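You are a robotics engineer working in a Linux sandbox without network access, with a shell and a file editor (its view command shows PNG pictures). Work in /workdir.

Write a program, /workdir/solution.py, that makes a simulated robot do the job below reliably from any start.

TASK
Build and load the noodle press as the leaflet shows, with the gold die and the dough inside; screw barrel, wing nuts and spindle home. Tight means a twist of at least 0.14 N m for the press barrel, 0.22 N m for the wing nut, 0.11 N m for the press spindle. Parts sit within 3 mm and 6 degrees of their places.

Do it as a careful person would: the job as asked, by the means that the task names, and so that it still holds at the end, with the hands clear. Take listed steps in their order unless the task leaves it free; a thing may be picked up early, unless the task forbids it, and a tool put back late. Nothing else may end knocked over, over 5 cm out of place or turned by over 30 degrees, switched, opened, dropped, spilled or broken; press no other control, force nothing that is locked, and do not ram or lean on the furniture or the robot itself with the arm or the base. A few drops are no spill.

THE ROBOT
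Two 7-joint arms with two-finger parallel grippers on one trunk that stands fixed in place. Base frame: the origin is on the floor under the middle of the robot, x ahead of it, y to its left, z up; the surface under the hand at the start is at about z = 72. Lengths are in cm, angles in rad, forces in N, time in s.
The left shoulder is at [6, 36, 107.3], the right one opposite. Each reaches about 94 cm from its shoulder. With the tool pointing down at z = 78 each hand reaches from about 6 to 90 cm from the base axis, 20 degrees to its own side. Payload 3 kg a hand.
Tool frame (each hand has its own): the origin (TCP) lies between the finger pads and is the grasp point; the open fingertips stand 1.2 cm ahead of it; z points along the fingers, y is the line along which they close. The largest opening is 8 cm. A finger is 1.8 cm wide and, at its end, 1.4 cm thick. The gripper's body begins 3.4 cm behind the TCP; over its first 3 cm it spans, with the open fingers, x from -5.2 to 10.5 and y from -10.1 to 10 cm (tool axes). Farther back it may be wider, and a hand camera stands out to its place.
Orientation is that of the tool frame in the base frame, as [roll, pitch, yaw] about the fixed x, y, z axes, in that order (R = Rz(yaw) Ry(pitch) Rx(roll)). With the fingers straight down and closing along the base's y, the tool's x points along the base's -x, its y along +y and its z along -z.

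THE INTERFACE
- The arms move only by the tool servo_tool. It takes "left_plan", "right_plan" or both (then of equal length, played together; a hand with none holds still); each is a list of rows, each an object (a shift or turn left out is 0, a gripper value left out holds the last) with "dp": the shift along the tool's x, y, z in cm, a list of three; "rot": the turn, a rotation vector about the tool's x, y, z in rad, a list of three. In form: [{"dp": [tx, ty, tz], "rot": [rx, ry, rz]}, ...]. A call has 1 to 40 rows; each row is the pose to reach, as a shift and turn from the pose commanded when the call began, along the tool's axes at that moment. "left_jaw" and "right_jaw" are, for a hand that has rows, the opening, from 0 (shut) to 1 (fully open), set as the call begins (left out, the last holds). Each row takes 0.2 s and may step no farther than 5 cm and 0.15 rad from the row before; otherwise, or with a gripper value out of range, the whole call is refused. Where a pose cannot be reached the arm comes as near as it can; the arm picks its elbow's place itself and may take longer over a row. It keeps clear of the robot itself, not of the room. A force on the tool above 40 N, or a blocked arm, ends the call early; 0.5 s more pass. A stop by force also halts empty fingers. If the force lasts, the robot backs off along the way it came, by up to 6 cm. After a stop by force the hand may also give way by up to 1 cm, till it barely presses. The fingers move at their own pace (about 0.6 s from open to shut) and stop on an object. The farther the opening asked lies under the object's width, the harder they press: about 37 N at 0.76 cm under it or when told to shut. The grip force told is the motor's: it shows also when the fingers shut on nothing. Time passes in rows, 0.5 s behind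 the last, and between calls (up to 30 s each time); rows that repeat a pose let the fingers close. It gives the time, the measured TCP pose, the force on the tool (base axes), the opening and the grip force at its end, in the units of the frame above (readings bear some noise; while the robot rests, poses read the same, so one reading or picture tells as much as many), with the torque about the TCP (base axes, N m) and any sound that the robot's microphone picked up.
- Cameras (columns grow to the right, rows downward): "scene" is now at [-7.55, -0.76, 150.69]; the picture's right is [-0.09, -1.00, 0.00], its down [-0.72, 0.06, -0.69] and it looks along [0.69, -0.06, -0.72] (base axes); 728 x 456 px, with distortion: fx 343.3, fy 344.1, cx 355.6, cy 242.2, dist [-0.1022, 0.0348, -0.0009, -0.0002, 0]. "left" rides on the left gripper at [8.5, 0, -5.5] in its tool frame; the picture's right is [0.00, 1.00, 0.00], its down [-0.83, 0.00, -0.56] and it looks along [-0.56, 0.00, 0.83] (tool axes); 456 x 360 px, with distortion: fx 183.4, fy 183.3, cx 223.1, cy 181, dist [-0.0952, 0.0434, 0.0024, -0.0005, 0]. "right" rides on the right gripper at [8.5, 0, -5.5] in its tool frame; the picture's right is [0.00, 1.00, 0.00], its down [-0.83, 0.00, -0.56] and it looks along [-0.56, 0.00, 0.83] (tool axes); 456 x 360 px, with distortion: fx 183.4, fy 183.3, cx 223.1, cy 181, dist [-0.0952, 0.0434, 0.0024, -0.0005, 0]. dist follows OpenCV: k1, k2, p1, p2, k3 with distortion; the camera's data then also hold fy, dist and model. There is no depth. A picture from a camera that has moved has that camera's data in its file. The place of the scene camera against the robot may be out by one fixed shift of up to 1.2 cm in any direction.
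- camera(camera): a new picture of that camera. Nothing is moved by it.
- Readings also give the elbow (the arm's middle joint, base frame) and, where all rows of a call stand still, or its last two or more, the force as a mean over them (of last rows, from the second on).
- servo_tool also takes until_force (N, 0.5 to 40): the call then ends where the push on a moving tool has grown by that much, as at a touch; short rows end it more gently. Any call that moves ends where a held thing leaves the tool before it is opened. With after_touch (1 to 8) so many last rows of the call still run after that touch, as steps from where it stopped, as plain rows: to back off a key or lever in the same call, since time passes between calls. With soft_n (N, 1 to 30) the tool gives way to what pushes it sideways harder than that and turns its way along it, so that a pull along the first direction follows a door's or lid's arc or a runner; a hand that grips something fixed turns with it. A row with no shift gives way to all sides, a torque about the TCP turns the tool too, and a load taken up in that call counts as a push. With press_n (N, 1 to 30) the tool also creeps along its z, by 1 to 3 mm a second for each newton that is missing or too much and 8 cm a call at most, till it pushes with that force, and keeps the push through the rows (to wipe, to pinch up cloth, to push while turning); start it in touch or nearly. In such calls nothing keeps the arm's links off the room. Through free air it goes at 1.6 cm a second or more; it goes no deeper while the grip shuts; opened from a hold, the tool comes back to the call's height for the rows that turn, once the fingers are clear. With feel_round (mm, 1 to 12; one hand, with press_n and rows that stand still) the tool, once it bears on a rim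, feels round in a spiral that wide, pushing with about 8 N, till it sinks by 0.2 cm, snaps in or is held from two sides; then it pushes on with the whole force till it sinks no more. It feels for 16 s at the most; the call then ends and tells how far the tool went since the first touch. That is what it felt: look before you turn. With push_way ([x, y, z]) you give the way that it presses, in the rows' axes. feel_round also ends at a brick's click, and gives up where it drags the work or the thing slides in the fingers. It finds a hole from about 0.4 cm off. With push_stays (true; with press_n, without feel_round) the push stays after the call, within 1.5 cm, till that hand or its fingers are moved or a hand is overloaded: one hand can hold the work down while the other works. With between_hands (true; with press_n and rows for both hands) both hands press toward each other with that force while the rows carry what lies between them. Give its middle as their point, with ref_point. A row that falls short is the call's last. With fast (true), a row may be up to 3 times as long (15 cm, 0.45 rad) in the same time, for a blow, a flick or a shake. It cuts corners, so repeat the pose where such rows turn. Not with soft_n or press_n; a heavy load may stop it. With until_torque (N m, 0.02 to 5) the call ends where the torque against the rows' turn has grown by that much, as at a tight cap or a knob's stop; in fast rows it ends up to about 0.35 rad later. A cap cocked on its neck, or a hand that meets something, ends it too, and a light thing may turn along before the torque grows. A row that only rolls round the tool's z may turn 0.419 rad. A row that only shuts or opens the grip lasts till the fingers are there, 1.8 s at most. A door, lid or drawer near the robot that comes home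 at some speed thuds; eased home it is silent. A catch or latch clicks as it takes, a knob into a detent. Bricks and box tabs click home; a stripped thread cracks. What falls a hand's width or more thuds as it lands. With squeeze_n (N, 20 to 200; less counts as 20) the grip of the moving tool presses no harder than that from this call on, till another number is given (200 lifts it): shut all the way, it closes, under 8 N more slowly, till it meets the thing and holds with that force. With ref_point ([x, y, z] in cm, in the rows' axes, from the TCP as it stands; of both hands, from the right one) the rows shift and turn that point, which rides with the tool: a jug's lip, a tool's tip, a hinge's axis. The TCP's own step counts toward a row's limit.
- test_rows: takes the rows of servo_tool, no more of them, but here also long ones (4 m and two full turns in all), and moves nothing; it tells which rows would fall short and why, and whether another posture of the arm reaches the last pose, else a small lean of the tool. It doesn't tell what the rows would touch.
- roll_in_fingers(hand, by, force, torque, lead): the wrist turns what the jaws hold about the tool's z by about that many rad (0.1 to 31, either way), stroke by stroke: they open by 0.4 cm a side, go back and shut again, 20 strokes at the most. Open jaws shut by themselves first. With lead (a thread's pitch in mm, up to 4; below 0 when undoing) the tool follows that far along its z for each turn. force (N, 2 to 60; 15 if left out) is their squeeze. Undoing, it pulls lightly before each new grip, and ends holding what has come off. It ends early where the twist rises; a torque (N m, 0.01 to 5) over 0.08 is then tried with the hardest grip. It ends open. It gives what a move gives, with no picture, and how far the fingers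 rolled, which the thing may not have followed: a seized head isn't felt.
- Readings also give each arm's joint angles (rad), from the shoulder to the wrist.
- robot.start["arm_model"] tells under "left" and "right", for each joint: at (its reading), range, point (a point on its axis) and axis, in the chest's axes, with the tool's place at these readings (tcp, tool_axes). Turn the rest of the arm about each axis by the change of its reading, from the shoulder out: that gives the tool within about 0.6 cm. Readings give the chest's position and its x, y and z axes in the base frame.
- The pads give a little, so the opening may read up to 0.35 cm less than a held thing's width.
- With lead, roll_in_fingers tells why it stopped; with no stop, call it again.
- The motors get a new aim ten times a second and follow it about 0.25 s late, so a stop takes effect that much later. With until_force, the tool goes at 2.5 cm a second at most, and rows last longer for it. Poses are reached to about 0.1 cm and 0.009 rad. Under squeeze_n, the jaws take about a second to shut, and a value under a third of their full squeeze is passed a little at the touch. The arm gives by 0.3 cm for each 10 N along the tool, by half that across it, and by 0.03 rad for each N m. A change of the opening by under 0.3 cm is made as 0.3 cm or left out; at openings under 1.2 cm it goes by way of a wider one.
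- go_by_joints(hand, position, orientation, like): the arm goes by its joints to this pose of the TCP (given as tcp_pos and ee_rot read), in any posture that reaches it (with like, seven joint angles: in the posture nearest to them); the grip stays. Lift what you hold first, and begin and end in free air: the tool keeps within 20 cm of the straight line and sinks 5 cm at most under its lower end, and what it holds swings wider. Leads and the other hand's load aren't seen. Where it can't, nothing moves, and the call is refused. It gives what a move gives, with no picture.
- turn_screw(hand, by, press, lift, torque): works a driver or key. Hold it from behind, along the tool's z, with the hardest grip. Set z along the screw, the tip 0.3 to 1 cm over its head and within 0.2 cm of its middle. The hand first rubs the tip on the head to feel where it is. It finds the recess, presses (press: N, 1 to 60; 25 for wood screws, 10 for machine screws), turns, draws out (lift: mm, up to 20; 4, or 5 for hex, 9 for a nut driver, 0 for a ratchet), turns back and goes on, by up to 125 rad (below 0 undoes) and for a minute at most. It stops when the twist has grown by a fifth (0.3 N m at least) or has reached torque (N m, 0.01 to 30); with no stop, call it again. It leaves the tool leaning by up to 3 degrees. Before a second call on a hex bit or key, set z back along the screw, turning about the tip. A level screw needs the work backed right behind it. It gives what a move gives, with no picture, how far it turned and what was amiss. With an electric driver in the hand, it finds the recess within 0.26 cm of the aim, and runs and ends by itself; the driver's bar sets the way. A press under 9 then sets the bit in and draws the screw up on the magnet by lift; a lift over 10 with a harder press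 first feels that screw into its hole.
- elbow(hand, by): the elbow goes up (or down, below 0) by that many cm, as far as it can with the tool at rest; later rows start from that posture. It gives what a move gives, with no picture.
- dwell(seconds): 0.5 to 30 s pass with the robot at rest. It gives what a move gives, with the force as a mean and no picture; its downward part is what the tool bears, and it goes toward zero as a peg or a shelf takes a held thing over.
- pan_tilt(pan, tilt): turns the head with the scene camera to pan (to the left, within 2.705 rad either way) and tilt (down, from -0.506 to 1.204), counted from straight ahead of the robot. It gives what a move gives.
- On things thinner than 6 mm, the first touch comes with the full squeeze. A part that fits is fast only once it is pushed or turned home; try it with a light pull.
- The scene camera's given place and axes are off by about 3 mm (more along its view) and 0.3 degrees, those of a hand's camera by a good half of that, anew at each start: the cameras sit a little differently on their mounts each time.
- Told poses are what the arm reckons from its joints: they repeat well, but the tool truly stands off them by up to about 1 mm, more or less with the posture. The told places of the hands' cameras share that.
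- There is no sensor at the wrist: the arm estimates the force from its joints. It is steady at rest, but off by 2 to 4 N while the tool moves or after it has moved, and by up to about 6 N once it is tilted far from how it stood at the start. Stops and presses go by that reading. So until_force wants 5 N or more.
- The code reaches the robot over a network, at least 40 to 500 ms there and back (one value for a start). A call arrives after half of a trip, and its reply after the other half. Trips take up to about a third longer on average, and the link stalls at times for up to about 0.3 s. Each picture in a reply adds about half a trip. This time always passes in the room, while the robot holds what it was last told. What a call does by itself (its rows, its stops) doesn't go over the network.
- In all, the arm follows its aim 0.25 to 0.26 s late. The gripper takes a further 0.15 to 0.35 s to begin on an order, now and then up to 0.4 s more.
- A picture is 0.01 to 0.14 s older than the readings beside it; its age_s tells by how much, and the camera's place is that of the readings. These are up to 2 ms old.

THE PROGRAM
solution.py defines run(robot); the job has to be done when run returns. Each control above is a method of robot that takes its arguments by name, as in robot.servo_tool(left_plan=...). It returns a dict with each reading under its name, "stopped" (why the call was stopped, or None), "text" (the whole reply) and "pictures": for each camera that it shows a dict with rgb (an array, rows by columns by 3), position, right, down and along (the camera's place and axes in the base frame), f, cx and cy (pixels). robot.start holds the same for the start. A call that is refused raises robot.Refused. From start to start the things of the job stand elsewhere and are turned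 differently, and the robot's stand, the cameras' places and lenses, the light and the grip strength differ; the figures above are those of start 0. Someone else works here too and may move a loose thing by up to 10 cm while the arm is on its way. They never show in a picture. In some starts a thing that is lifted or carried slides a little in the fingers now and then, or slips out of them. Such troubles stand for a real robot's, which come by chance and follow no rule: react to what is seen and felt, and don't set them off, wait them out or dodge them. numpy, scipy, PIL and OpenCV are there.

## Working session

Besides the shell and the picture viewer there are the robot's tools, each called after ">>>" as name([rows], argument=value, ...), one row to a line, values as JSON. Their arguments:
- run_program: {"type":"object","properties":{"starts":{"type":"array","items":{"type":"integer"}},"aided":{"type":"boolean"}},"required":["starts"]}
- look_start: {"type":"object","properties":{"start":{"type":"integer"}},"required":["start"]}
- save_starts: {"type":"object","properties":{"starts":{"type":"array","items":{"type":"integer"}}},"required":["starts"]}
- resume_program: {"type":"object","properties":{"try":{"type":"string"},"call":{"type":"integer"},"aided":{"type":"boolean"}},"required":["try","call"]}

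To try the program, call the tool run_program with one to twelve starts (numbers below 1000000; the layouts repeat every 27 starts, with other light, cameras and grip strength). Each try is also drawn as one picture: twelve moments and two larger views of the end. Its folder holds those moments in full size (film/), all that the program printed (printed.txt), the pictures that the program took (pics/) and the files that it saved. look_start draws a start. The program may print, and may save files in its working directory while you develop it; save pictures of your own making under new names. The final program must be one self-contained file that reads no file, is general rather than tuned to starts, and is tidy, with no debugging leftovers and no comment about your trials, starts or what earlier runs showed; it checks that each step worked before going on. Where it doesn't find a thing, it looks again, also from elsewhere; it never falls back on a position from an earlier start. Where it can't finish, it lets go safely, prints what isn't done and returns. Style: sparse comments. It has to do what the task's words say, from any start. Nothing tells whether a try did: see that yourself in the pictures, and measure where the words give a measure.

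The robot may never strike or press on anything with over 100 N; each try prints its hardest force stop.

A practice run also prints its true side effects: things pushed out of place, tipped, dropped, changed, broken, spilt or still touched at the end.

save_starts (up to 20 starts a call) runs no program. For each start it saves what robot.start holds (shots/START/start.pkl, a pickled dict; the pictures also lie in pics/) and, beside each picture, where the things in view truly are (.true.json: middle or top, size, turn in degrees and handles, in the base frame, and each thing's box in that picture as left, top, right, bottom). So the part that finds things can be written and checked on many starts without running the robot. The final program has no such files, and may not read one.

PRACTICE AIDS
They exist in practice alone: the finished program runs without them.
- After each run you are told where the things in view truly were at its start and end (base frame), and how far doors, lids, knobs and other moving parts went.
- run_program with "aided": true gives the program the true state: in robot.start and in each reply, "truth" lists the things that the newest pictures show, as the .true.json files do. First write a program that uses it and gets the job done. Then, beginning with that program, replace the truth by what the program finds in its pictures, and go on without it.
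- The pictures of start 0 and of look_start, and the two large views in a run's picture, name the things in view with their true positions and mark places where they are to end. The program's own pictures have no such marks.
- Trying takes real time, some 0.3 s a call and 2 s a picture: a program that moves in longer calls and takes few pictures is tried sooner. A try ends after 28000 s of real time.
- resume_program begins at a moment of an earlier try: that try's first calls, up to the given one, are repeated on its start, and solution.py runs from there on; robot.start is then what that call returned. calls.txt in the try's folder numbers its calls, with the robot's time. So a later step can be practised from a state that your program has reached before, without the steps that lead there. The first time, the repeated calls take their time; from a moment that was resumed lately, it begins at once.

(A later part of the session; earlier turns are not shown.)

View /workdir/tmp/ends056.png

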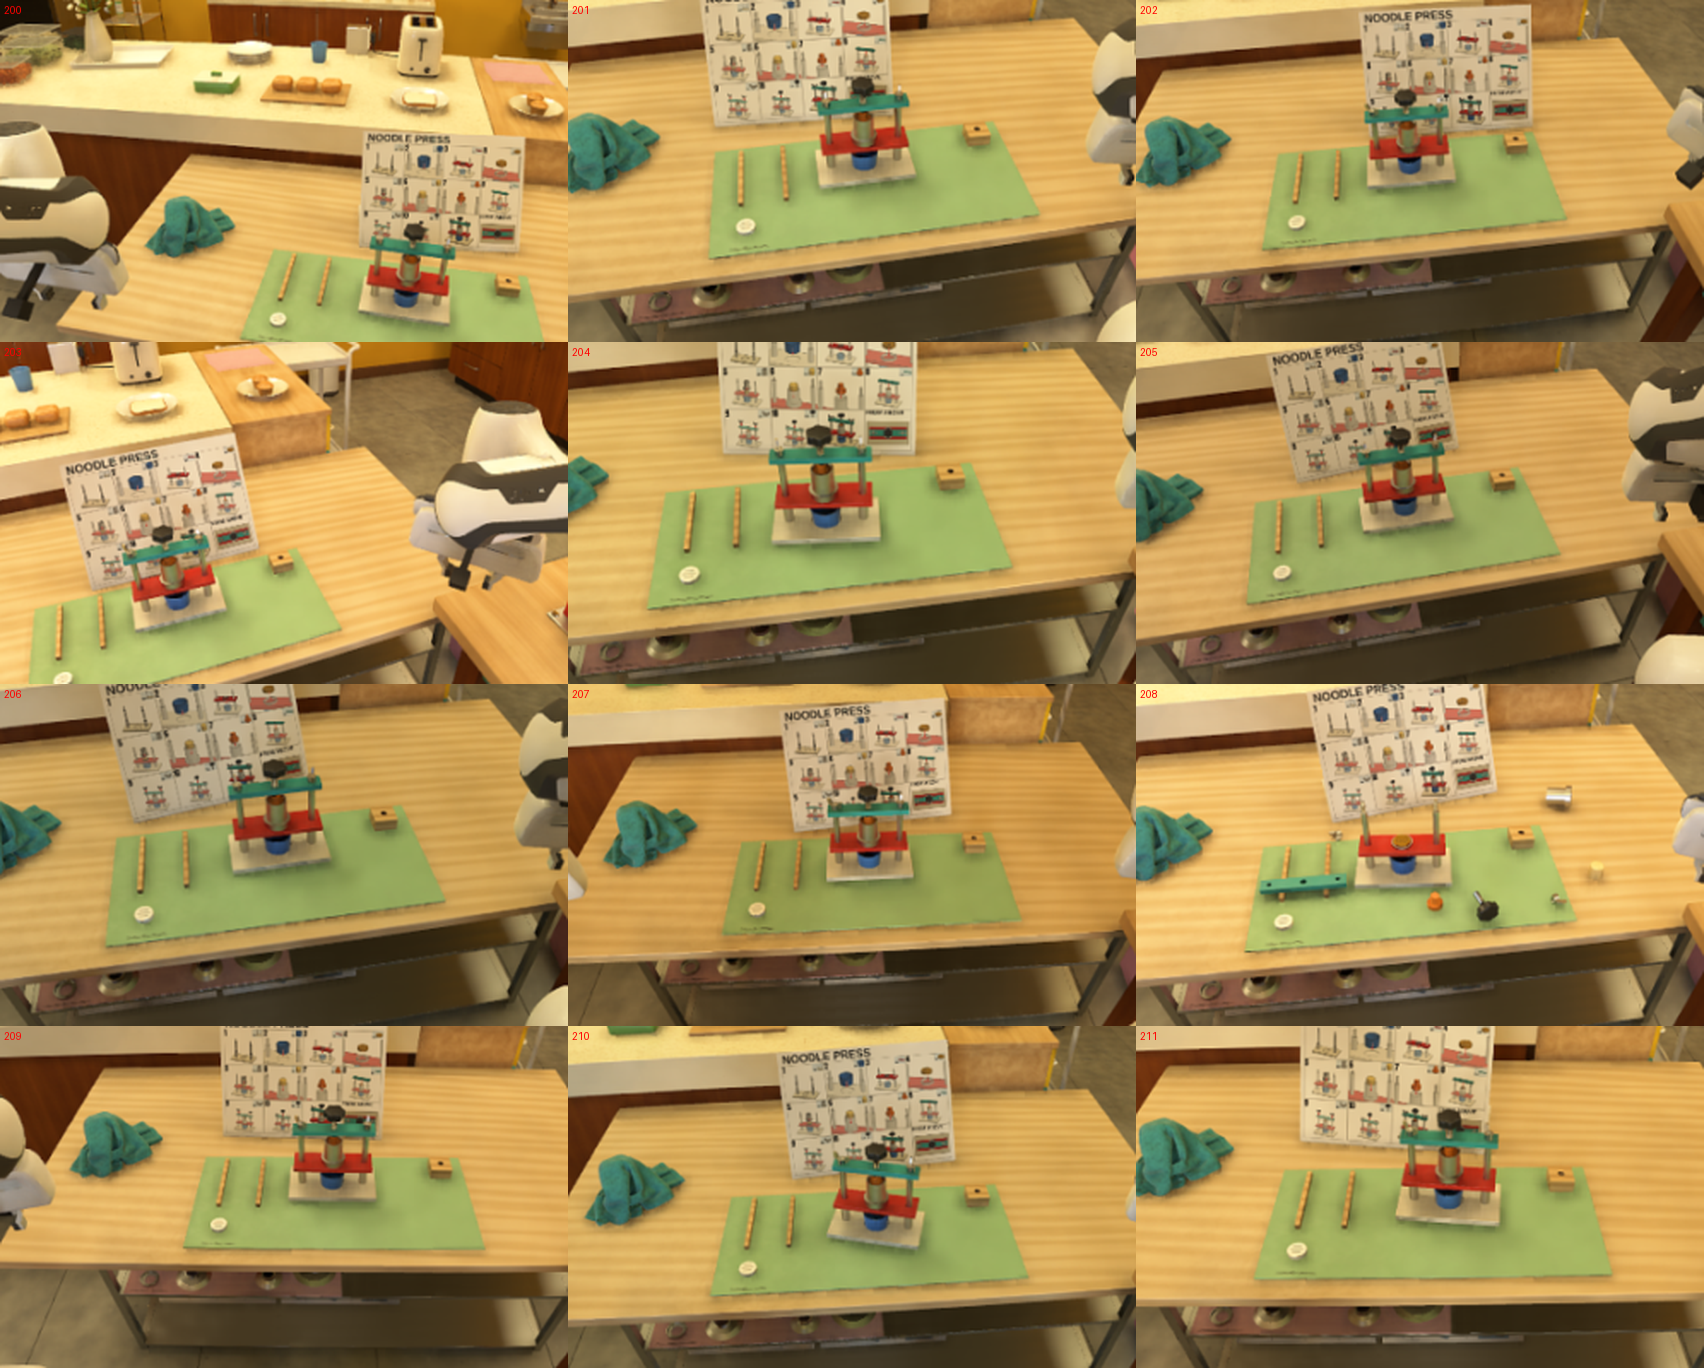

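```bash
cd /workdir; cat src/30_body.py src/40_planning.py
```

```text
# ---------------------------------------------------------------- the arm's reach and bulk

SIDES = {'right': 1, 'left': -1}
UPPER_ARM, FOREARM, WRIST_OFFSET, WRIST_BACK = 32.66, 39.28, 8.8, 20.7
ROLL_RANGE = (-3.45, 1.9)
TIP = 1.25
PALM = np.array([(0, y, z, r) for y in np.linspace(-8.3, 8.3, 9) for z, r in ((-5.3, 2.0), (-8.0, 2.3))]
                + [(x, y, -4.3, 0.9) for x in (-1, 1) for y in (-9.2, 9.2)]
                + [(-3.7, 0, -6, 2), (9.4, 0, -6.2, 1.9), (3.5, 0, -8.8, 1), (5.3, 0, -8, 1), (7.1, 0, -7.2, 1)]
                + [(0, 0, z, 4.6) for z in (-13, -16.5, -20.5, -25)] + [(0, y, -12.7, 2.6) for y in (-6.5, 6.5)])
FINGER = np.array([(x, y, z, 0.45) for x in (-0.45, 0.45) for y in (0.45, 0.95) for z in (0.8, 0.0)]
                  + [(0, 1.1, -1.2, 0.95), (0, 1.6, -2.5, 1.05)])
TIPS = np.array([(x, y, TIP, 0) for x in (-0.9, 0.9) for y in (0, 1.4)])


def paired(balls, opening):
    """Both fingers' balls at each opening."""
    one = balls + np.multiply.outer(np.asarray(opening) / 2, [0, 1, 0, 0])[..., None, :]
    return np.concatenate([one, one * [1, -1, 1, 1]], -2)


def placed(T, balls):
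    centres = carry(T, balls[..., :3])
    return np.concatenate([centres, np.broadcast_to(balls[..., 3:], centres.shape[:-1] + (1,))], -1)


def posture(hand, T):
    """For tool poses: the reach to spare, the last joint's angle and the balls of wrist and forearm."""
    side = SIDES[hand]
    shoulder = np.array([6, -36 * side, 107.3])
    x, z = T[..., :3, 0], T[..., :3, 2]
    joint = T[..., :3, 3] - WRIST_BACK * z
    back = unit(across(shoulder - joint, z))
    for settled in (False, True):
        wrist = joint + WRIST_OFFSET * back
        span, line = norm(wrist - shoulder), unit(wrist - shoulder)
        bend = np.arccos(np.clip((span ** 2 + FOREARM ** 2 - UPPER_ARM ** 2) / (2 * span * FOREARM), -1, 1)) + 0.21
        forearm = np.cos(bend)[..., None] * line - np.sin(bend)[..., None] * unit(across(Z, line))
        if not settled:
            back = -unit(across(forearm + line, z))
    in_plane = np.hypot(dot(line, back), dot(line, z))
    pitch = np.arctan2(-dot(line, back), dot(line, z)) - np.arccos(np.clip(np.cos(bend) / in_plane, -1, 1))
    roll = wrap(side * np.arctan2(dot(np.cross(back, x), z), dot(back, x)) + 0.785) - 0.785
    spare = np.minimum.reduce([UPPER_ARM + FOREARM - 0.15 - span, 10 * (pitch + 0.45),
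                               10 * (roll - ROLL_RANGE[0]), 10 * (ROLL_RANGE[1] - roll)])
    inner = side * np.cross(z, back)
    links = [(wrist - b * back + i * inner - f * forearm, r) for b, i, f, r in (
        (4.4, 0, 0, 5.0), (0, 0, 0, 5.4), (0, 4, 0, 5.6), (0, 8, 0, 5.2), (0, 8.5, 6, 3.6), (0, 8.5, 11, 3.4),
        (0, 6, 17, 4.4), (0, 0, 23, 6.2), (0, 0, 31, 6.2))]
    doubt = np.clip(0.9 / np.sin(np.abs(pitch).clip(0.15, 1.5)) - 0.9, 0, 4)  # a nearly straight wrist may swivel
    balls = np.stack([np.concatenate([c, (r + doubt)[..., None]], -1) for c, r in links], -2)
    return spare, roll, balls


# ---------------------------------------------------------------- choosing grasps and resting places

FIXED = ('board', 'rails', 'block', 'leaflet', 'stand')
ROUND = ('cup', 'die', 'barrel', 'dough', 'piston', 'spindle')
BARS = ('bridge', 'yoke')
FLOORS = ('board', 'stand')
PLATE = np.array([10, 5.5])
STAND_LEEWAY = 4.3
STAND_CREEP = 0.13  # how far the stand may turn along when the barrel is tightened
SEAT_HEIGHT = {'cup': 2.8, 'bridge': 7.4, 'die': 8.1, 'barrel': 10.5, 'dough': 10.2, 'piston': 13.3, 'yoke': 16.2,
               'nut': 17.85, 'spindle': 18.0}

# axis: the part's axis along which the fingers close (None: across a round part); rise: the TCP above the anchor
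# pinch: one finger goes into the part; frail: the part is only wedged, and not to be carried far
Hold = namedtuple('Hold', 'axis anchor rise width opening use cost pinch frail', defaults=('', 0, False, False))
STANDING_HOLDS = {
    'cup': [Hold(None, (0, 0, 0), 1.0, 5.5, 7.4, 'seat')],
    'bridge': [Hold(Y, (x, 0, 0), 0.6, 5.8, 7.6, '', abs(x)) for x in (0, -2.5, 2.5, -4.5, 4.5)]
    + [Hold(Y, (0, y, 0), 0.65, 1.75, 2.5, 'seat', 0, True) for y in (-2.03, 2.03)],
    'die': [Hold(None, (0, 0, 0), 1.05, 3.6, 5.2, 'seat')],
    'barrel': [Hold(None, (0, 0, 0), 2.3, 4.0, 6.0, 'seat'), Hold(None, (0, 0, 0), 2.8, 5.3, 7.0, '', 9)],
    'dough': [Hold(None, (0, 0, 0), 0.8, 2.78, 4.6, 'seat')],
    'piston': [Hold(None, (0, 0, 0), 1.5, 1.68, 3.6, 'seat'), Hold(None, (0, 0, 0), 0.0, 3.2, 4.8, '', 4)],
    'yoke': [Hold(Y, (x, 0, 0), 0.8, 3.0, 4.6, 'seat' if abs(x) < 3 else '', abs(x)) for x in (0, -2.5, 2.5, -5, 5, -7, 7)],
    'nut': [Hold(X, (0, 0, 0), 0.85, 3.8, 5.2, 'seat')],
    'spindle': [Hold(None, (0, 0, 2.35), 0.45, 4.2, 6.2, 'seat')],
}
LYING_HOLDS = {
    'cup': [Hold(None, (0, 0, 0.6), 0.2, 5.3, 7.4, 'tip')],
    'bridge': [Hold(Z, (x, 0, -0.3), 2.0, 1.0, 3.0) for x in (-3.5, 3.5)],
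    'die': [Hold(None, (0, 0, 0.3), 0.2, 3.6, 5.2, 'tip')],
    'barrel': [Hold(None, (0, 0, 1.2), 0.2, 4.0, 6.2, 'tip')],
    'dough': [Hold(None, (0, 0, 0.4), 0.1, 2.78, 4.6, 'tip')],
    'piston': [Hold(None, (0, 0, 1.0), 0.1, 1.68, 3.8, 'tip'), Hold(None, (0, 0, -0.7), 0.2, 3.2, 4.8, '', 2)],
    'yoke': [Hold(Z, (0, 0, 0), 1.0, 1.2, 3.2)],
    'nut': [Hold(Z, (0, 0, -0.25), 0.0, 1.56, 4.0), Hold(X, (0, 0, 0.75), 0.0, 3.7, 5.2, 'tip', 3, frail=True)],
    'spindle': [Hold(None, (0, 0, 2.45), 0.1, 4.2, 6.2, 'tip', 1), Hold(None, (0, 0, 0.3), 0.4, 1.0, 3.4),
                Hold(Z, (0, 0, 2.35), 1.95, 1.6, 3.8, '', 6)],
}
UPENDED_HOLDS = {
    'cup': [Hold(None, (0, 0, -0.8), 0.2, 5.2, 7.4, 'tip')],
    'bridge': [Hold(Y, (x, 0, -0.3), 0.45, 5.8, 7.6, '', abs(abs(x) - 2.5)) for x in (-2.5, 2.5, 0, -4.5, 4.5)],
    'barrel': [Hold(None, (0, 0, -2.1), 0.1, 5.3, 7.2, 'tip')],
    'piston': [Hold(None, (0, 0, -0.9), 0.1, 3.2, 4.8, 'tip')],
    'nut': [Hold(X, (0, 0, 0.55), 0.3, 3.8, 5.2, 'tip')],
    'spindle': [Hold(None, (0, 0, -0.6), 0.0, 1.0, 3.4, 'tip')],
}
Grasp = namedtuple('Grasp', 'hand T hold opening in_hand cost')
Move = namedtuple('Move', 'grasp place cost')


def standing(part):
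    return abs(part.up[2]) > 0.7


def upended(part):
    return part.up[2] < -0.7


def overturned_bar(part):
    return part.kind in BARS and part.up[2] <= 0.7


def on_both_wings(part):
    return bool(part.kind == 'nut' and -0.7 <= part.up[2] < -0.35)


def holds(part):
    return (UPENDED_HOLDS if upended(part) else STANDING_HOLDS if standing(part) else LYING_HOLDS).get(part.kind, [])


def topside(part):
    return part.T[:3, 2] * np.sign(part.up[2]) if standing(part) else Z


def floor_height(points, world, kinds=FLOORS):
    """The height of the table, board or stand base under each point."""
    height = np.full(points.shape[:-1], TABLE)
    for thing in (t for t in world if t.kind in kinds):
        for plate in thing.shape.solids[:1 + (thing.kind == 'rails')]:
            local = carry(plate.to_local @ inv(thing.T), points)
            top = carry(thing.T, plate.corners)[:, 2].max()
            height = np.where((np.abs(local[..., :2]) < plate.half[:2] + 0.1).all(-1), np.maximum(height, top), height)
    return height


def tip_room(T, opening, shut, world):
    """How far the fingertips stay above the floor, the bars and the rails as they shut."""
    tips = np.concatenate([placed(T, paired(TIPS, o))[..., :3] for o in np.linspace(opening, shut, 3)], -2)
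    return (tips[..., 2] - floor_height(tips, world, (*FLOORS, *BARS, 'rails'))).min(-1)


def bulk(hand, T):
    spare, _, arm = posture(hand, T)
    return spare, np.concatenate([placed(T, PALM), arm], -2)


def room(balls, world):
    """Clearance from the things and the table."""
    return np.minimum(clearance(balls, world), (balls[..., 2] - balls[..., 3]).min(-1) - TABLE)


def strain(hand, T, opening, world, shut=None):
    """How awkward each tool pose is; infinite where it is out of reach or touches something, open or while shutting."""
    cost = np.full(len(T), np.inf)
    spare, balls = bulk(hand, T)
    ok = np.flatnonzero(spare > 0)
    if len(ok):
        gap = room(balls[ok], world)
        wide = np.broadcast_to(opening, len(T))[ok]
        fingers = [paired(FINGER, o) for o in ([wide] if shut is None else np.linspace(wide, shut, 3))]
        play = clearance(placed(T[ok], np.concatenate(fingers, -2)), [t for t in world if t.kind != 'board'])
        cost[ok] = np.where((gap < 0.3) | (play < 0.05), np.inf,
                            5 * (1.5 - gap).clip(0) + 25 * (0.8 - gap).clip(0) + 12 * (0.6 - play).clip(0)
                            + 2 * (2 - spare[ok]).clip(0))
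    return cost


def grasp_poses(part, hold, pitches, turn_step, twists=(0,), backs=(0,)):
    """Tool poses for one hold, with the twist of the fingers against the part, the pitch and the shortfall."""
    axis, upward = part.T[:3, 2], topside(part)
    if hold.axis is None and standing(part):
        closings, twists = unit(across(level(np.arange(0, 2 * np.pi - 0.01, turn_step)), upward)), (0,)
    else:
        along = np.cross(Z, axis) if hold.axis is None else part.T[:3, :3] @ hold.axis
        closings = np.outer([1, -1], unit(across(along, upward)))
    index, twist, pitch, back = (a.ravel() for a in np.meshgrid(range(len(closings)), twists, pitches, backs))
    y = np.einsum('nij,nj->ni', turn(np.outer(twist, Z)), closings[index])
    z = np.einsum('nij,nj->ni', turn(y * pitch[:, None]), -unit(across(Z, y)))
    p = carry(part.T, np.array([hold.anchor], float)) + hold.rise * upward - back[:, None] * unit(across(z, Z))
    return pose(p, np.stack([np.cross(y, z), y, z], -1)), twist, pitch, back


def gripped(part, hold, T, twist):
    """The part's pose once the shutting fingers have squared it up. An upended part's y is counted toward the hand."""
    anchor, axis = carry(part.T, np.array([hold.anchor], float))[0], part.T[:3, 2]
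    squared = swing(axis, T[:3, 1] * np.sign(axis @ T[:3, 1])) if hold.axis is Z and part.kind == 'nut' else twist * Z
    held = pose(anchor, turn(squared)) @ pose(-anchor) @ part.T
    x, y, _ = -T[:3, 2] @ held[:3, :3]
    return held @ spin(-np.arctan2(x, y) * (upended(part) and part.kind not in BARS and np.hypot(x, y) > 0.1))


def grasps(part, world, hands, use=None, fine=False, most=40):
    """The workable grasps of a part, best first. With use, only those for seating it or for tipping it."""
    found = []
    for hold in holds(part):
        if hold.use != use and (use or hold.pinch):
            continue
        slopes = np.array([28, 35, 42] if upended(part) else [43, 47, 51])
        pitches = np.radians([0] if use == 'seat' else np.r_[-slopes, slopes] if use else np.arange(-50, 51, 2.5 if fine else 12.5))
        twists = np.radians(np.arange(-45, 46, 3)) if fine and part.kind in ('nut', 'spindle') else (0,)
        T, twist, pitch, back = grasp_poses(part, hold, pitches, np.radians(3 if fine else 15), twists,
                                            (0, 0.5) if fine else (0,))
        opening = np.minimum(hold.opening + 1.5 * np.abs(twist), 8)
        lift = (0.08 - tip_room(T, opening, hold.width, world)).clip(0)
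        T[:, 2, 3] += lift
        anchor = carry(part.T, np.array([hold.anchor], float))[0]
        lowest_tip = dot(placed(T, paired(TIPS, hold.width))[..., :3] - anchor, topside(part)).min(-1)
        too_high = (lowest_tip - max(0, hold.rise - 1.1) + 0.3).clip(0)
        base = hold.cost + (4 * np.abs(pitch) + 6 * hold.frail) * (not use) + 14 * np.abs(twist) + 8 * back + 3 * lift + 15 * too_high
        base += 0 if hold.axis is None or standing(part) else 20 * max(0, abs(part.up @ hold.axis) - 0.35)
        for tried in part.tried_grasps:
            base += 7 * (np.abs(T[:, :3, 1] @ tried[:3, 1]) > 0.93) * (T[:, :3, 2] @ tried[:3, 2] > 0.95) * (
                norm(T[:, :3, 3] - tried[:3, 3]) < 1.5)
        keep = np.flatnonzero((too_high < 0.55) & ((use != 'tip' or upended(part)) | (T[:, :3, 2] @ part.T[:3, 2] < 0)))
        for hand in hands:
            cost = base[keep] + strain(hand, T[keep], opening[keep], world, hold.width)
            order = np.argsort(cost)[:min(most, np.isfinite(cost).sum())]
            if not len(order):
                continue
            way = shifted(T[keep[order], None], np.outer([0, 1.2, 2.5, 5], Z))
            wide = np.repeat(opening[keep[order], None], 4, 1)
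            free = np.isfinite(strain(hand, way.reshape(-1, 4, 4), wide.ravel(), world)).reshape(-1, 4)
            free &= clearance(placed(way, PALM), [part]) > 0.1
            free &= hold.pinch | (clearance(placed(way, paired(FINGER, wide)), [part]) > -0.1)
            for i in order[free.all(1)]:
                k = keep[i]
                found.append(Grasp(hand, T[k], hold, opening[k], inv(T[k]) @ gripped(part, hold, T[k], twist[k]), cost[i]))
    return sorted(found, key=lambda g: g.cost)


def any_grasps(part, world):
    found = grasps(part, world, SIDES)
    if not found or found[0].cost > 12:
        found = sorted(found + grasps(part, world, SIDES, fine=True), key=lambda g: g.cost)
    return found


def seats(kind, stand, stud=0.0):
    """The poses in which a part sits right on the stand."""
    turns = np.array([0, np.pi]) if kind in BARS else np.arange(48) * np.pi / 24
    return stand.T @ pose([stud, 0, SEAT_HEIGHT[kind]]) @ spin(turns)


def finished_press(stand):
    return [Thing(kind, seats(kind, stand)[0]) for kind in ('cup', 'bridge', 'barrel', 'yoke')]


def seat_strain(hand, in_hand, width, targets, world):
    """How awkward it is to bring the held part down to each target, as far as the fingers go."""
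    T = targets @ inv(in_hand)
    things = [t for t in world if t.kind not in ('cup', 'die', 'barrel', 'dough', 'piston') or norm(t.p - targets[0, :3, 3]) > 8]
    rise = np.clip(95 - T[0, 2, 3], 1, 9)
    return np.max([strain(hand, shifted(T, h * Z), width + 0.8, things) for h in (0.7, rise / 2, rise)], 0)


def seating_hands(kind, targets, world):
    """The hands that can best seat this kind of part."""
    sample = Thing(kind, targets[0])
    costs = dict.fromkeys(SIDES, np.inf)
    for hold, hand in itertools.product([h for h in STANDING_HOLDS[kind] if h.use == 'seat'], SIDES):
        for T in grasp_poses(sample, hold, [0], np.pi)[0]:
            costs[hand] = min(costs[hand], seat_strain(hand, inv(T) @ sample.T, hold.width, targets, world).min())
    if not np.isfinite(min(costs.values())):
        raise Trouble(f'no hand reaches the place of the {kind}')
    return [hand for hand in SIDES if costs[hand] < min(costs.values()) + 3]


def resting_poses(part, world, up):
    """Where the part could be put down, on the board or beside it, with this axis of its own upward; a cost for each pose."""
    headings, R, upright = spin(np.arange(24) * np.pi / 12), turn(swing(up, Z)), up[2] == 1
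    R = R if upright else spin(heading(part.T @ pose(R=R.T)))[:3, :3] @ R
    if part.kind == 'spindle' and upright:
        block = next(t for t in world if t.kind == 'block')
        return shifted(headings @ pose(R=R), block.p + 4.0 * Z), np.zeros(24)
< truncated lines 280-285 >
...ts[free], grid[free, 2:] < 0
    poses = shifted(headings @ pose(R=R), spots[:, None])
    hull = part.shape.hull[::2]
    outline = carry(poses[:, :1] if part.kind in ROUND and upright else poses, hull[(hull @ R.T)[:, 2] < 1.5])
    overhang, inside = 3.5 if part.kind in BARS else -0.8, board.shape.solids[0].half - np.abs(carry(inv(board.T), outline))
    edge = np.minimum(np.where(beside, -inside[..., 0].max(-1) - overhang - 0.8, inside[..., 0].min(-1)), inside[..., 1].min(-1))
    gap = clearance(np.concatenate([outline, np.full(outline.shape[:-1] + (1,), 2.4)], -1), others) + 2
    cost = np.where((gap < 0.4) | (edge < -overhang), np.inf,
                    3 * (2.4 - gap).clip(0) + 0.4 * (5 - gap) + 2 * (1.5 - edge).clip(0) + 0.3 * (4 - edge).clip(0))
    cost = np.broadcast_to(cost + 3 * beside + 0.08 * norm(spots - part.p)[:, None], poses.shape[:2])
    return poses[np.isfinite(cost)], cost[np.isfinite(cost)]


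def following_grasps(kind, T, use, world):
    """The grasps for this use on a part resting at T, in the part's frame, with their openings."""
    sample, found = Thing(kind, T), []
    for hold in holds(sample):
        if hold.use == use and hold.anchor[0] == 0:
            G = grasp_poses(sample, hold, np.radians([-47, 47] if use == 'tip' else [0]), np.pi / 2)[0]
            G[:, 2, 3] += (0.08 - tip_room(G, hold.width, hold.width, [t for t in world if t.kind == 'board'])).clip(0)
            found += [(inv(T) @ g, hold.opening) for g in G
                      if use == 'seat' or g[2, 0] > 0 and (upended(sample) or g[:3, 2] @ T[:3, 2] < 0)]
    return found


def place_strain(grasp, poses, world, slants):
    """Tool poses that put the held part down, if need be slanted toward how it was taken, and how awkward each is."""
    cost, best = np.full(len(poses), np.inf), poses.copy()
    level_poses, centre = poses @ inv(grasp.in_hand), poses[:, :3, 3]
    lean = swing(level_poses[:, :3, 2], -Z)
    for slant in slants:
        T = pose(centre + 0.7 * slant * Z, turn(unit(lean) * slant)) @ pose(-centre) @ level_poses
        drop = (0.03 - tip_room(T, grasp.opening, grasp.hold.width, world)).clip(0)
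        T[:, 2, 3] += drop
        here = strain(grasp.hand, T, grasp.opening, world, grasp.hold.width) + 16 * slant + np.where(drop > 0.7, np.inf, 10 * drop)
        best[here < cost], cost = T[here < cost], np.minimum(cost, here)
        if np.min(cost) < 2:
            break
    return best, cost + 3 * norm(lean)


def plan_move(part, world, options, up, follow=None, future=()):
    """The best way to put the part down elsewhere. follow: the hands and the use of the grasp that is to come next."""
    later, upright = [*world, *future], up[2] == 1
    poses, base = resting_poses(part, later, up) if options else ([], None)
    if not len(poses):
        return None
    nexts = list(itertools.product(follow[0], following_grasps(part.kind, poses[0], follow[1], world))) if follow else []
    if nexts:
        near = np.any([posture(hand, poses @ G)[0] > 0.5 for hand, (G, _) in nexts], 0)
        poses, base = poses[near], base[near]
    slants = (0, 0.13, 0.26) if upright and part.kind != 'spindle' or up @ part.up < 0.5 and not upright else (0,)
    best, tried, after = None, [], np.full(len(poses), np.nan if nexts else 0.0)
    for grasp in options:
        if not len(poses) or len(tried) >= 10 or best and (grasp.cost > best.cost - 4 or len(tried) >= 4):
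            break
        if any(g.hand == grasp.hand and g.hold is grasp.hold and g.T[2, :3] @ grasp.T[2, :3] > 0.995
               and (part.kind in ROUND and standing(part) or g.T[:3, 1] @ grasp.T[:3, 1] > 0.9) for g in tried):
            continue
        tried.append(grasp)
        spare, roll, _ = posture(grasp.hand, poses @ inv(grasp.in_hand))
        cost = grasp.cost + base + 0.8 * np.abs(roll - posture(grasp.hand, grasp.T)[1])
        if grasp.hold.frail:
            cost += (2.5 if upright else 0.3) * (norm(poses[:, :3, 3] - part.p) - 1.5).clip(0) + 3 * max(0, TABLE_EDGE + 5.5 - part.p[0])
        order = np.flatnonzero(spare > -1)[np.argsort(cost[spare > -1])][:1500]
        for batch in np.split(order, range(150, len(order), 300)):
            if not len(batch) or best and cost[batch[0]] > best.cost - 4:
                break
            new = batch[np.isnan(after[batch])]
            if len(new):
                after[new] = np.min([strain(hand, poses[new] @ G, opening, later) for hand, (G, opening) in nexts], 0)
            batch = batch[np.isfinite(after[batch])]
            if len(batch):
                T, total = place_strain(grasp, poses[batch], world, slants)
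                total += cost[batch] + after[batch]
                if total.min() < (best.cost if best else np.inf):
                    best = Move(grasp, T[total.argmin()], total.min())
    return best


def plan_step(part, world, hands, targets, future=(), leeway=0):
    """The next thing to do with a part: a grasp to seat it (no place), or a move that brings that nearer."""
    if part.up[2] > 0.997 - 0.0003 * leeway and targets is not None:
        for grasp in grasps(part, world, hands, 'seat')[:12]:
            if grasp.cost < 22 + leeway and np.isfinite(seat_strain(grasp.hand, grasp.in_hand, grasp.hold.width, targets, world)).any():
                return Move(grasp, None, grasp.cost)
    if overturned_bar(part):
        return next((Move(grasp, None, grasp.cost) for grasp in any_grasps(part, world)), None)
    if part.kind == 'spindle':
        hands = ['right' if next(t for t in world if t.kind == 'block').p[1] < 0 else 'left']
    if part.up[2] > 0.7:
        ups, use = [Z], 'seat'
    else:
        up, use = (Y, 'tip') if upended(part) else (Z, 'seat')
        move = plan_move(part, world, grasps(part, world, SIDES, 'tip'), up, (hands, use), future)
        if move and move.cost < 30 + leeway:
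            return move
        ups, use = [np.array([0.34, 0.94 * np.sign(part.up[1]), 0])] * on_both_wings(part) + [-Z if upended(part) else part.up], 'tip'
    options = any_grasps(part, world)
    moves = (plan_move(part, world, options, up, (next_hands, use), future) for up in ups for next_hands in (hands, list(SIDES)))
    return next(filter(None, moves), None)


def backed(T, by):
    return T @ pose(-by * Z)


def plan_handover(bar, giver, opening, taker, world):
    """Plans for the other hand to take a held bar by its upper face. Returns the hold and both hands' poses."""
    giving = placed(inv(bar.T), np.vstack([PALM, paired(FINGER, opening)]))
    places = np.array(list(itertools.product((60, 64, 68), range(-18, 19, 6), (90, 94, 98, 102))), float)
    leans = np.outer([0.8, 1.2, np.pi / 2], SIDES[taker] * X)
    meetings = tool(places[:, None, None], np.arange(24)[:, None] * np.pi / 12, leans).reshape(-1, 4, 4)
    options, best, least = [], None, np.inf
    for hold, flip in itertools.product([h for h in STANDING_HOLDS[bar.kind] if not h.pinch], (0, np.pi)):
        G = tool(np.add(hold.anchor, hold.rise * Z), flip)
        taking = placed(G, np.vstack([PALM, paired(FINGER, hold.opening)]))
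        gap = (norm(taking[:, None, :3] - giving[:, :3]) - taking[:, 3:] - giving[:, 3]).min()
        options += [(hold.cost + 4 * max(0, 2 - gap), hold, G)] * bool(gap > 0.3)
    for cost, hold, G in sorted(options, key=lambda option: option[0])[:2]:
        giver_poses = meetings @ inv(G) @ inv(bar.T)
        cost = cost + 0.3 * (meetings[:, 2, 3] - 90) + 0.3 * np.abs(meetings[:, 0, 3] - 64)
        for hand, T in ((giver, giver_poses), (taker, meetings)):
            cost += strain(hand, T, 8.0, world) + strain(hand, backed(T, 10), 8.0, world) + 2 * np.abs(posture(hand, T)[1] + 0.6)
        cost += 10 * (3 - room(placed(meetings @ inv(G), np.c_[bar.shape.corners, np.zeros(len(bar.shape.corners))]), world)).clip(0)
        if cost.min() < least:
            best, least = (hold, giver_poses[cost.argmin()], meetings[cost.argmin()]), cost.min()
    if best is None:
        raise Trouble(f'the {bar.kind} cannot be turned over')
    return best


def stand_strain(stand):
    """How hard it is for the right hand to work over the stand's middle, and for either hand over its studs."""
    def spare(hand, x, z):
        return posture(hand, tool(carry(stand.T @ spin(np.array([0, -STAND_CREEP])), np.array([[x, 0, z]]))[:, 0], 0.0))[0]

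    studs = min(np.max([spare(hand, x, 21) for hand in SIDES], 0).min() for x in (-POST, POST))
    return 25 * max(0, 1.0 - spare('right', 0, 23.5)[0]) + 25 * max(0, 0.45 - studs) + 200 * is_propped(stand.T)


def is_propped(T):
    return T[2, 2] < np.cos(0.025)


def tipped(T, end, angle):
    """The stand's pose with this end raised."""
    edge = pose([-end * PLATE[0], 0, 0])
    return T @ edge @ pose(R=turn(np.multiply.outer(-end * angle, Y))) @ inv(edge)


def levelled(T, home):
    return pose([*T[:2, 3], home[2, 3]]) @ spin(heading(T))


def displacement(T, home):
    """How far the stand is from its home, as a share of what is allowed."""
    turned = wrap(heading(T) - heading(home), np.pi) - STAND_CREEP / 2
    return max(norm((T - home)[:3, 3]) / STAND_LEEWAY, abs(turned) / 0.33)


def slides(start, end, steps):
    """The stand's poses while one post is lifted and drawn along each step; its other end trails on the board."""
    post, trail = carry(start, np.array([[end * POST, 0, 0], [-end * PLATE[0], 0, 0]]))
    poses = []
    for share in np.arange(25) / 24:
        ahead = unit(post + share * steps - trail)
        trail = post + share * steps - (POST + PLATE[0]) * ahead
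        poses.append(pose(trail + PLATE[0] * ahead) @ spin(np.arctan2(end * ahead[:, 1], end * ahead[:, 0])))
    return np.stack(poses, 1)


def plan_shift(press, home, world, part, may_clear):
    """Plans to slide the stand so that it is in reach and the part can be grasped. Also tells what lies in its way."""
    stand, board = press[0], next(t for t in world if t.kind == 'board')
    others = [t for t in world if t not in (*press, board)]
    lasting = [t for t in others if t is part or t.kind in (*FIXED, 'ribbon die') or not may_clear]
    options = grasps(part, [board] + [t for t in lasting if t is not part], SIDES, fine=True, most=700) if part else []
    balls, base = np.array([bulk(g.hand, g.T)[1] for g in options]), np.array([g.cost for g in options])

    def gaps(poses, half=PLATE):
        return np.array([(np.abs(carry(inv(poses), carry(t.T, t.shape.hull))[..., :2]) - half).max(-1).min() for t in others])

    def misplacement(T):
        astray = displacement(T, home) - 1
        return stand_strain(Thing('stand', T)) + ((astray > 0) * 6 if part else 3 * astray + (astray > 0) * 30 * (1 + astray))

    def hindrance(T):
        gap = clearance(balls, [Thing(t.kind, T @ inv(stand.T) @ t.T) for t in press]) if options else np.zeros(0)
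        return np.min(base + 10 * (1.8 - gap).clip(0) + 40 * (1 - gap).clip(0), initial=99) if part else 0

    best, least, first_gaps = None, misplacement(stand.T) + hindrance(stand.T) - 3, gaps(stand.T)
    steps = np.array([(x, y, 0) for x in range(-16, 17, 2) for y in range(-28, 29) if y % 2 == 0 or abs(x) + abs(y) < 10], float)
    for end in (-1, 1):
        T = tool(carry(stand.T, np.array([[end * POST, 0, 15.2]]))[0], np.arange(24) * np.pi / 12)
        costs, hand = min(((strain(hand, T, 3.2, others) + np.abs(posture(hand, T)[1] + 0.8) * 0.3, hand) for hand in SIDES),
                          key=lambda g: g[0].min())
        grasp = Grasp(hand, T[costs.argmin()], None, 3.2, inv(T[costs.argmin()]) @ stand.T, 0)
        if end * stand.up[0] > 0.02 or not np.isfinite(costs.min()):
            continue
        pulls = steps[end * steps @ stand.T[:3, 0] > (3.5 if is_propped(stand.T) else -1)]
        efforts = np.minimum(np.abs(pulls) @ [1.2, 0.4, 0], 4 + 0.2 * norm(pulls))
        for effort, way in sorted(zip(efforts, slides(levelled(stand.T, home), end, pulls)), key=lambda w: w[0]):
            corners = carry(inv(board.T) @ way[-1], stand.shape.solids[0].corners)[:, :2]
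            if (np.abs(corners) > board.shape.solids[0].half[:2] + [5, 1]).any() or posture(hand, way @ inv(grasp.in_hand))[0].min() < 0.3:
                continue
            cost = effort + misplacement(way[-1])
            if cost >= least:
                continue
            margin = min(1.7, 1.0 + 0.02 * norm(way[-1, :3, 3] - stand.p) + 0.6 * norm(rotvec(way[-1] @ inv(stand.T))))
            passed = gaps(way[3::3]) < np.minimum(margin, first_gaps - 0.1)
            under_the_end = gaps(way[-1] @ pose(end * POST * X), PLATE - [POST, 0]) < margin
            in_the_way = list(itertools.compress(others, passed | under_the_end))
            cost += sum(np.inf if t in lasting else 5 + 3 * (t.kind in BARS) for t in in_the_way)
            cost += hindrance(way[-1]) if cost + min(base, default=0) < least else np.inf
            if cost < least:
                best, least = (Move(grasp, way, cost), in_the_way), cost
    return best


def drag_path(hand, hole, board):
    """The shifts that draw a hole toward the hand's shoulder; from behind the board they first go round its end."""
    along, behind, _ = carry(inv(board.T), hole[None])[0]
    half, path = board.shape.solids[0].half, np.zeros((1, 3))
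    if behind > half[1] - 1 and abs(along) < half[0] + 12:
        corner = [SIDES[hand] * (half[0] + 14) - along, max(0, half[1] + 1.9 - behind), 0]
        path = np.linspace(0, board.T[:3, :3] @ corner, 12)
    return np.vstack([path, path[-1] + np.outer([2, 4, 6, 8], unit(across([6, -36 * SIDES[hand], 0] - hole - path[-1], Z)))])


def plan_drag(bar, world):
    """Plans to draw a bar nearer with a fingertip in one of its end holes. Returns the hand and the tool's poses."""
    best, least = None, np.inf
    board = next(t for t in world if t.kind == 'board')
    yaw, slope, side = (a.ravel() for a in np.meshgrid(np.arange(24) * np.pi / 12, np.arange(0.4, 0.9, 0.1), (-0.3, 0, 0.3)))
    for hand, hole in itertools.product(SIDES, carry(bar.T, np.array([[-POST, 0, 0.55], [POST, 0, 0.55]]))):
        path = drag_path(hand, hole, board)
        inward = np.arctan2(-36 * SIDES[hand] - hole[1], 6 - hole[0])
        start = tool(hole, yaw, np.cross(Z, level(inward + side)) * slope[:, None])
        tips = placed(start, paired(TIPS, 0.0))[..., :3]
        heights = np.sort(tips[..., 2], 1)
        start[:, :3, 3] += hole - tips[np.arange(len(tips)), tips[..., 2].argmin(1)]
        cost = sum(strain(hand, shifted(start, step), 0.0, world) for step in (*path, 4 * Z)) / len(path)
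        cost += 10 * (0.7 - heights[:, 1] + heights[:, 0]).clip(0) + 3 * slope + 0.1 * norm(path[-1]) + (path[1] @ (bar.p - hole) > 0) * 9
        cost += 30 * (0.3 - clearance(np.c_[hole + path, np.full(len(path), 1.9)], [t for t in world if t is not board])).clip(0)
        if cost.min() < least and (hole + path)[:, 0].min() > TABLE_EDGE + 14:
            best, least = (hand, shifted(start[cost.argmin()], path)), cost.min()
    return best
```

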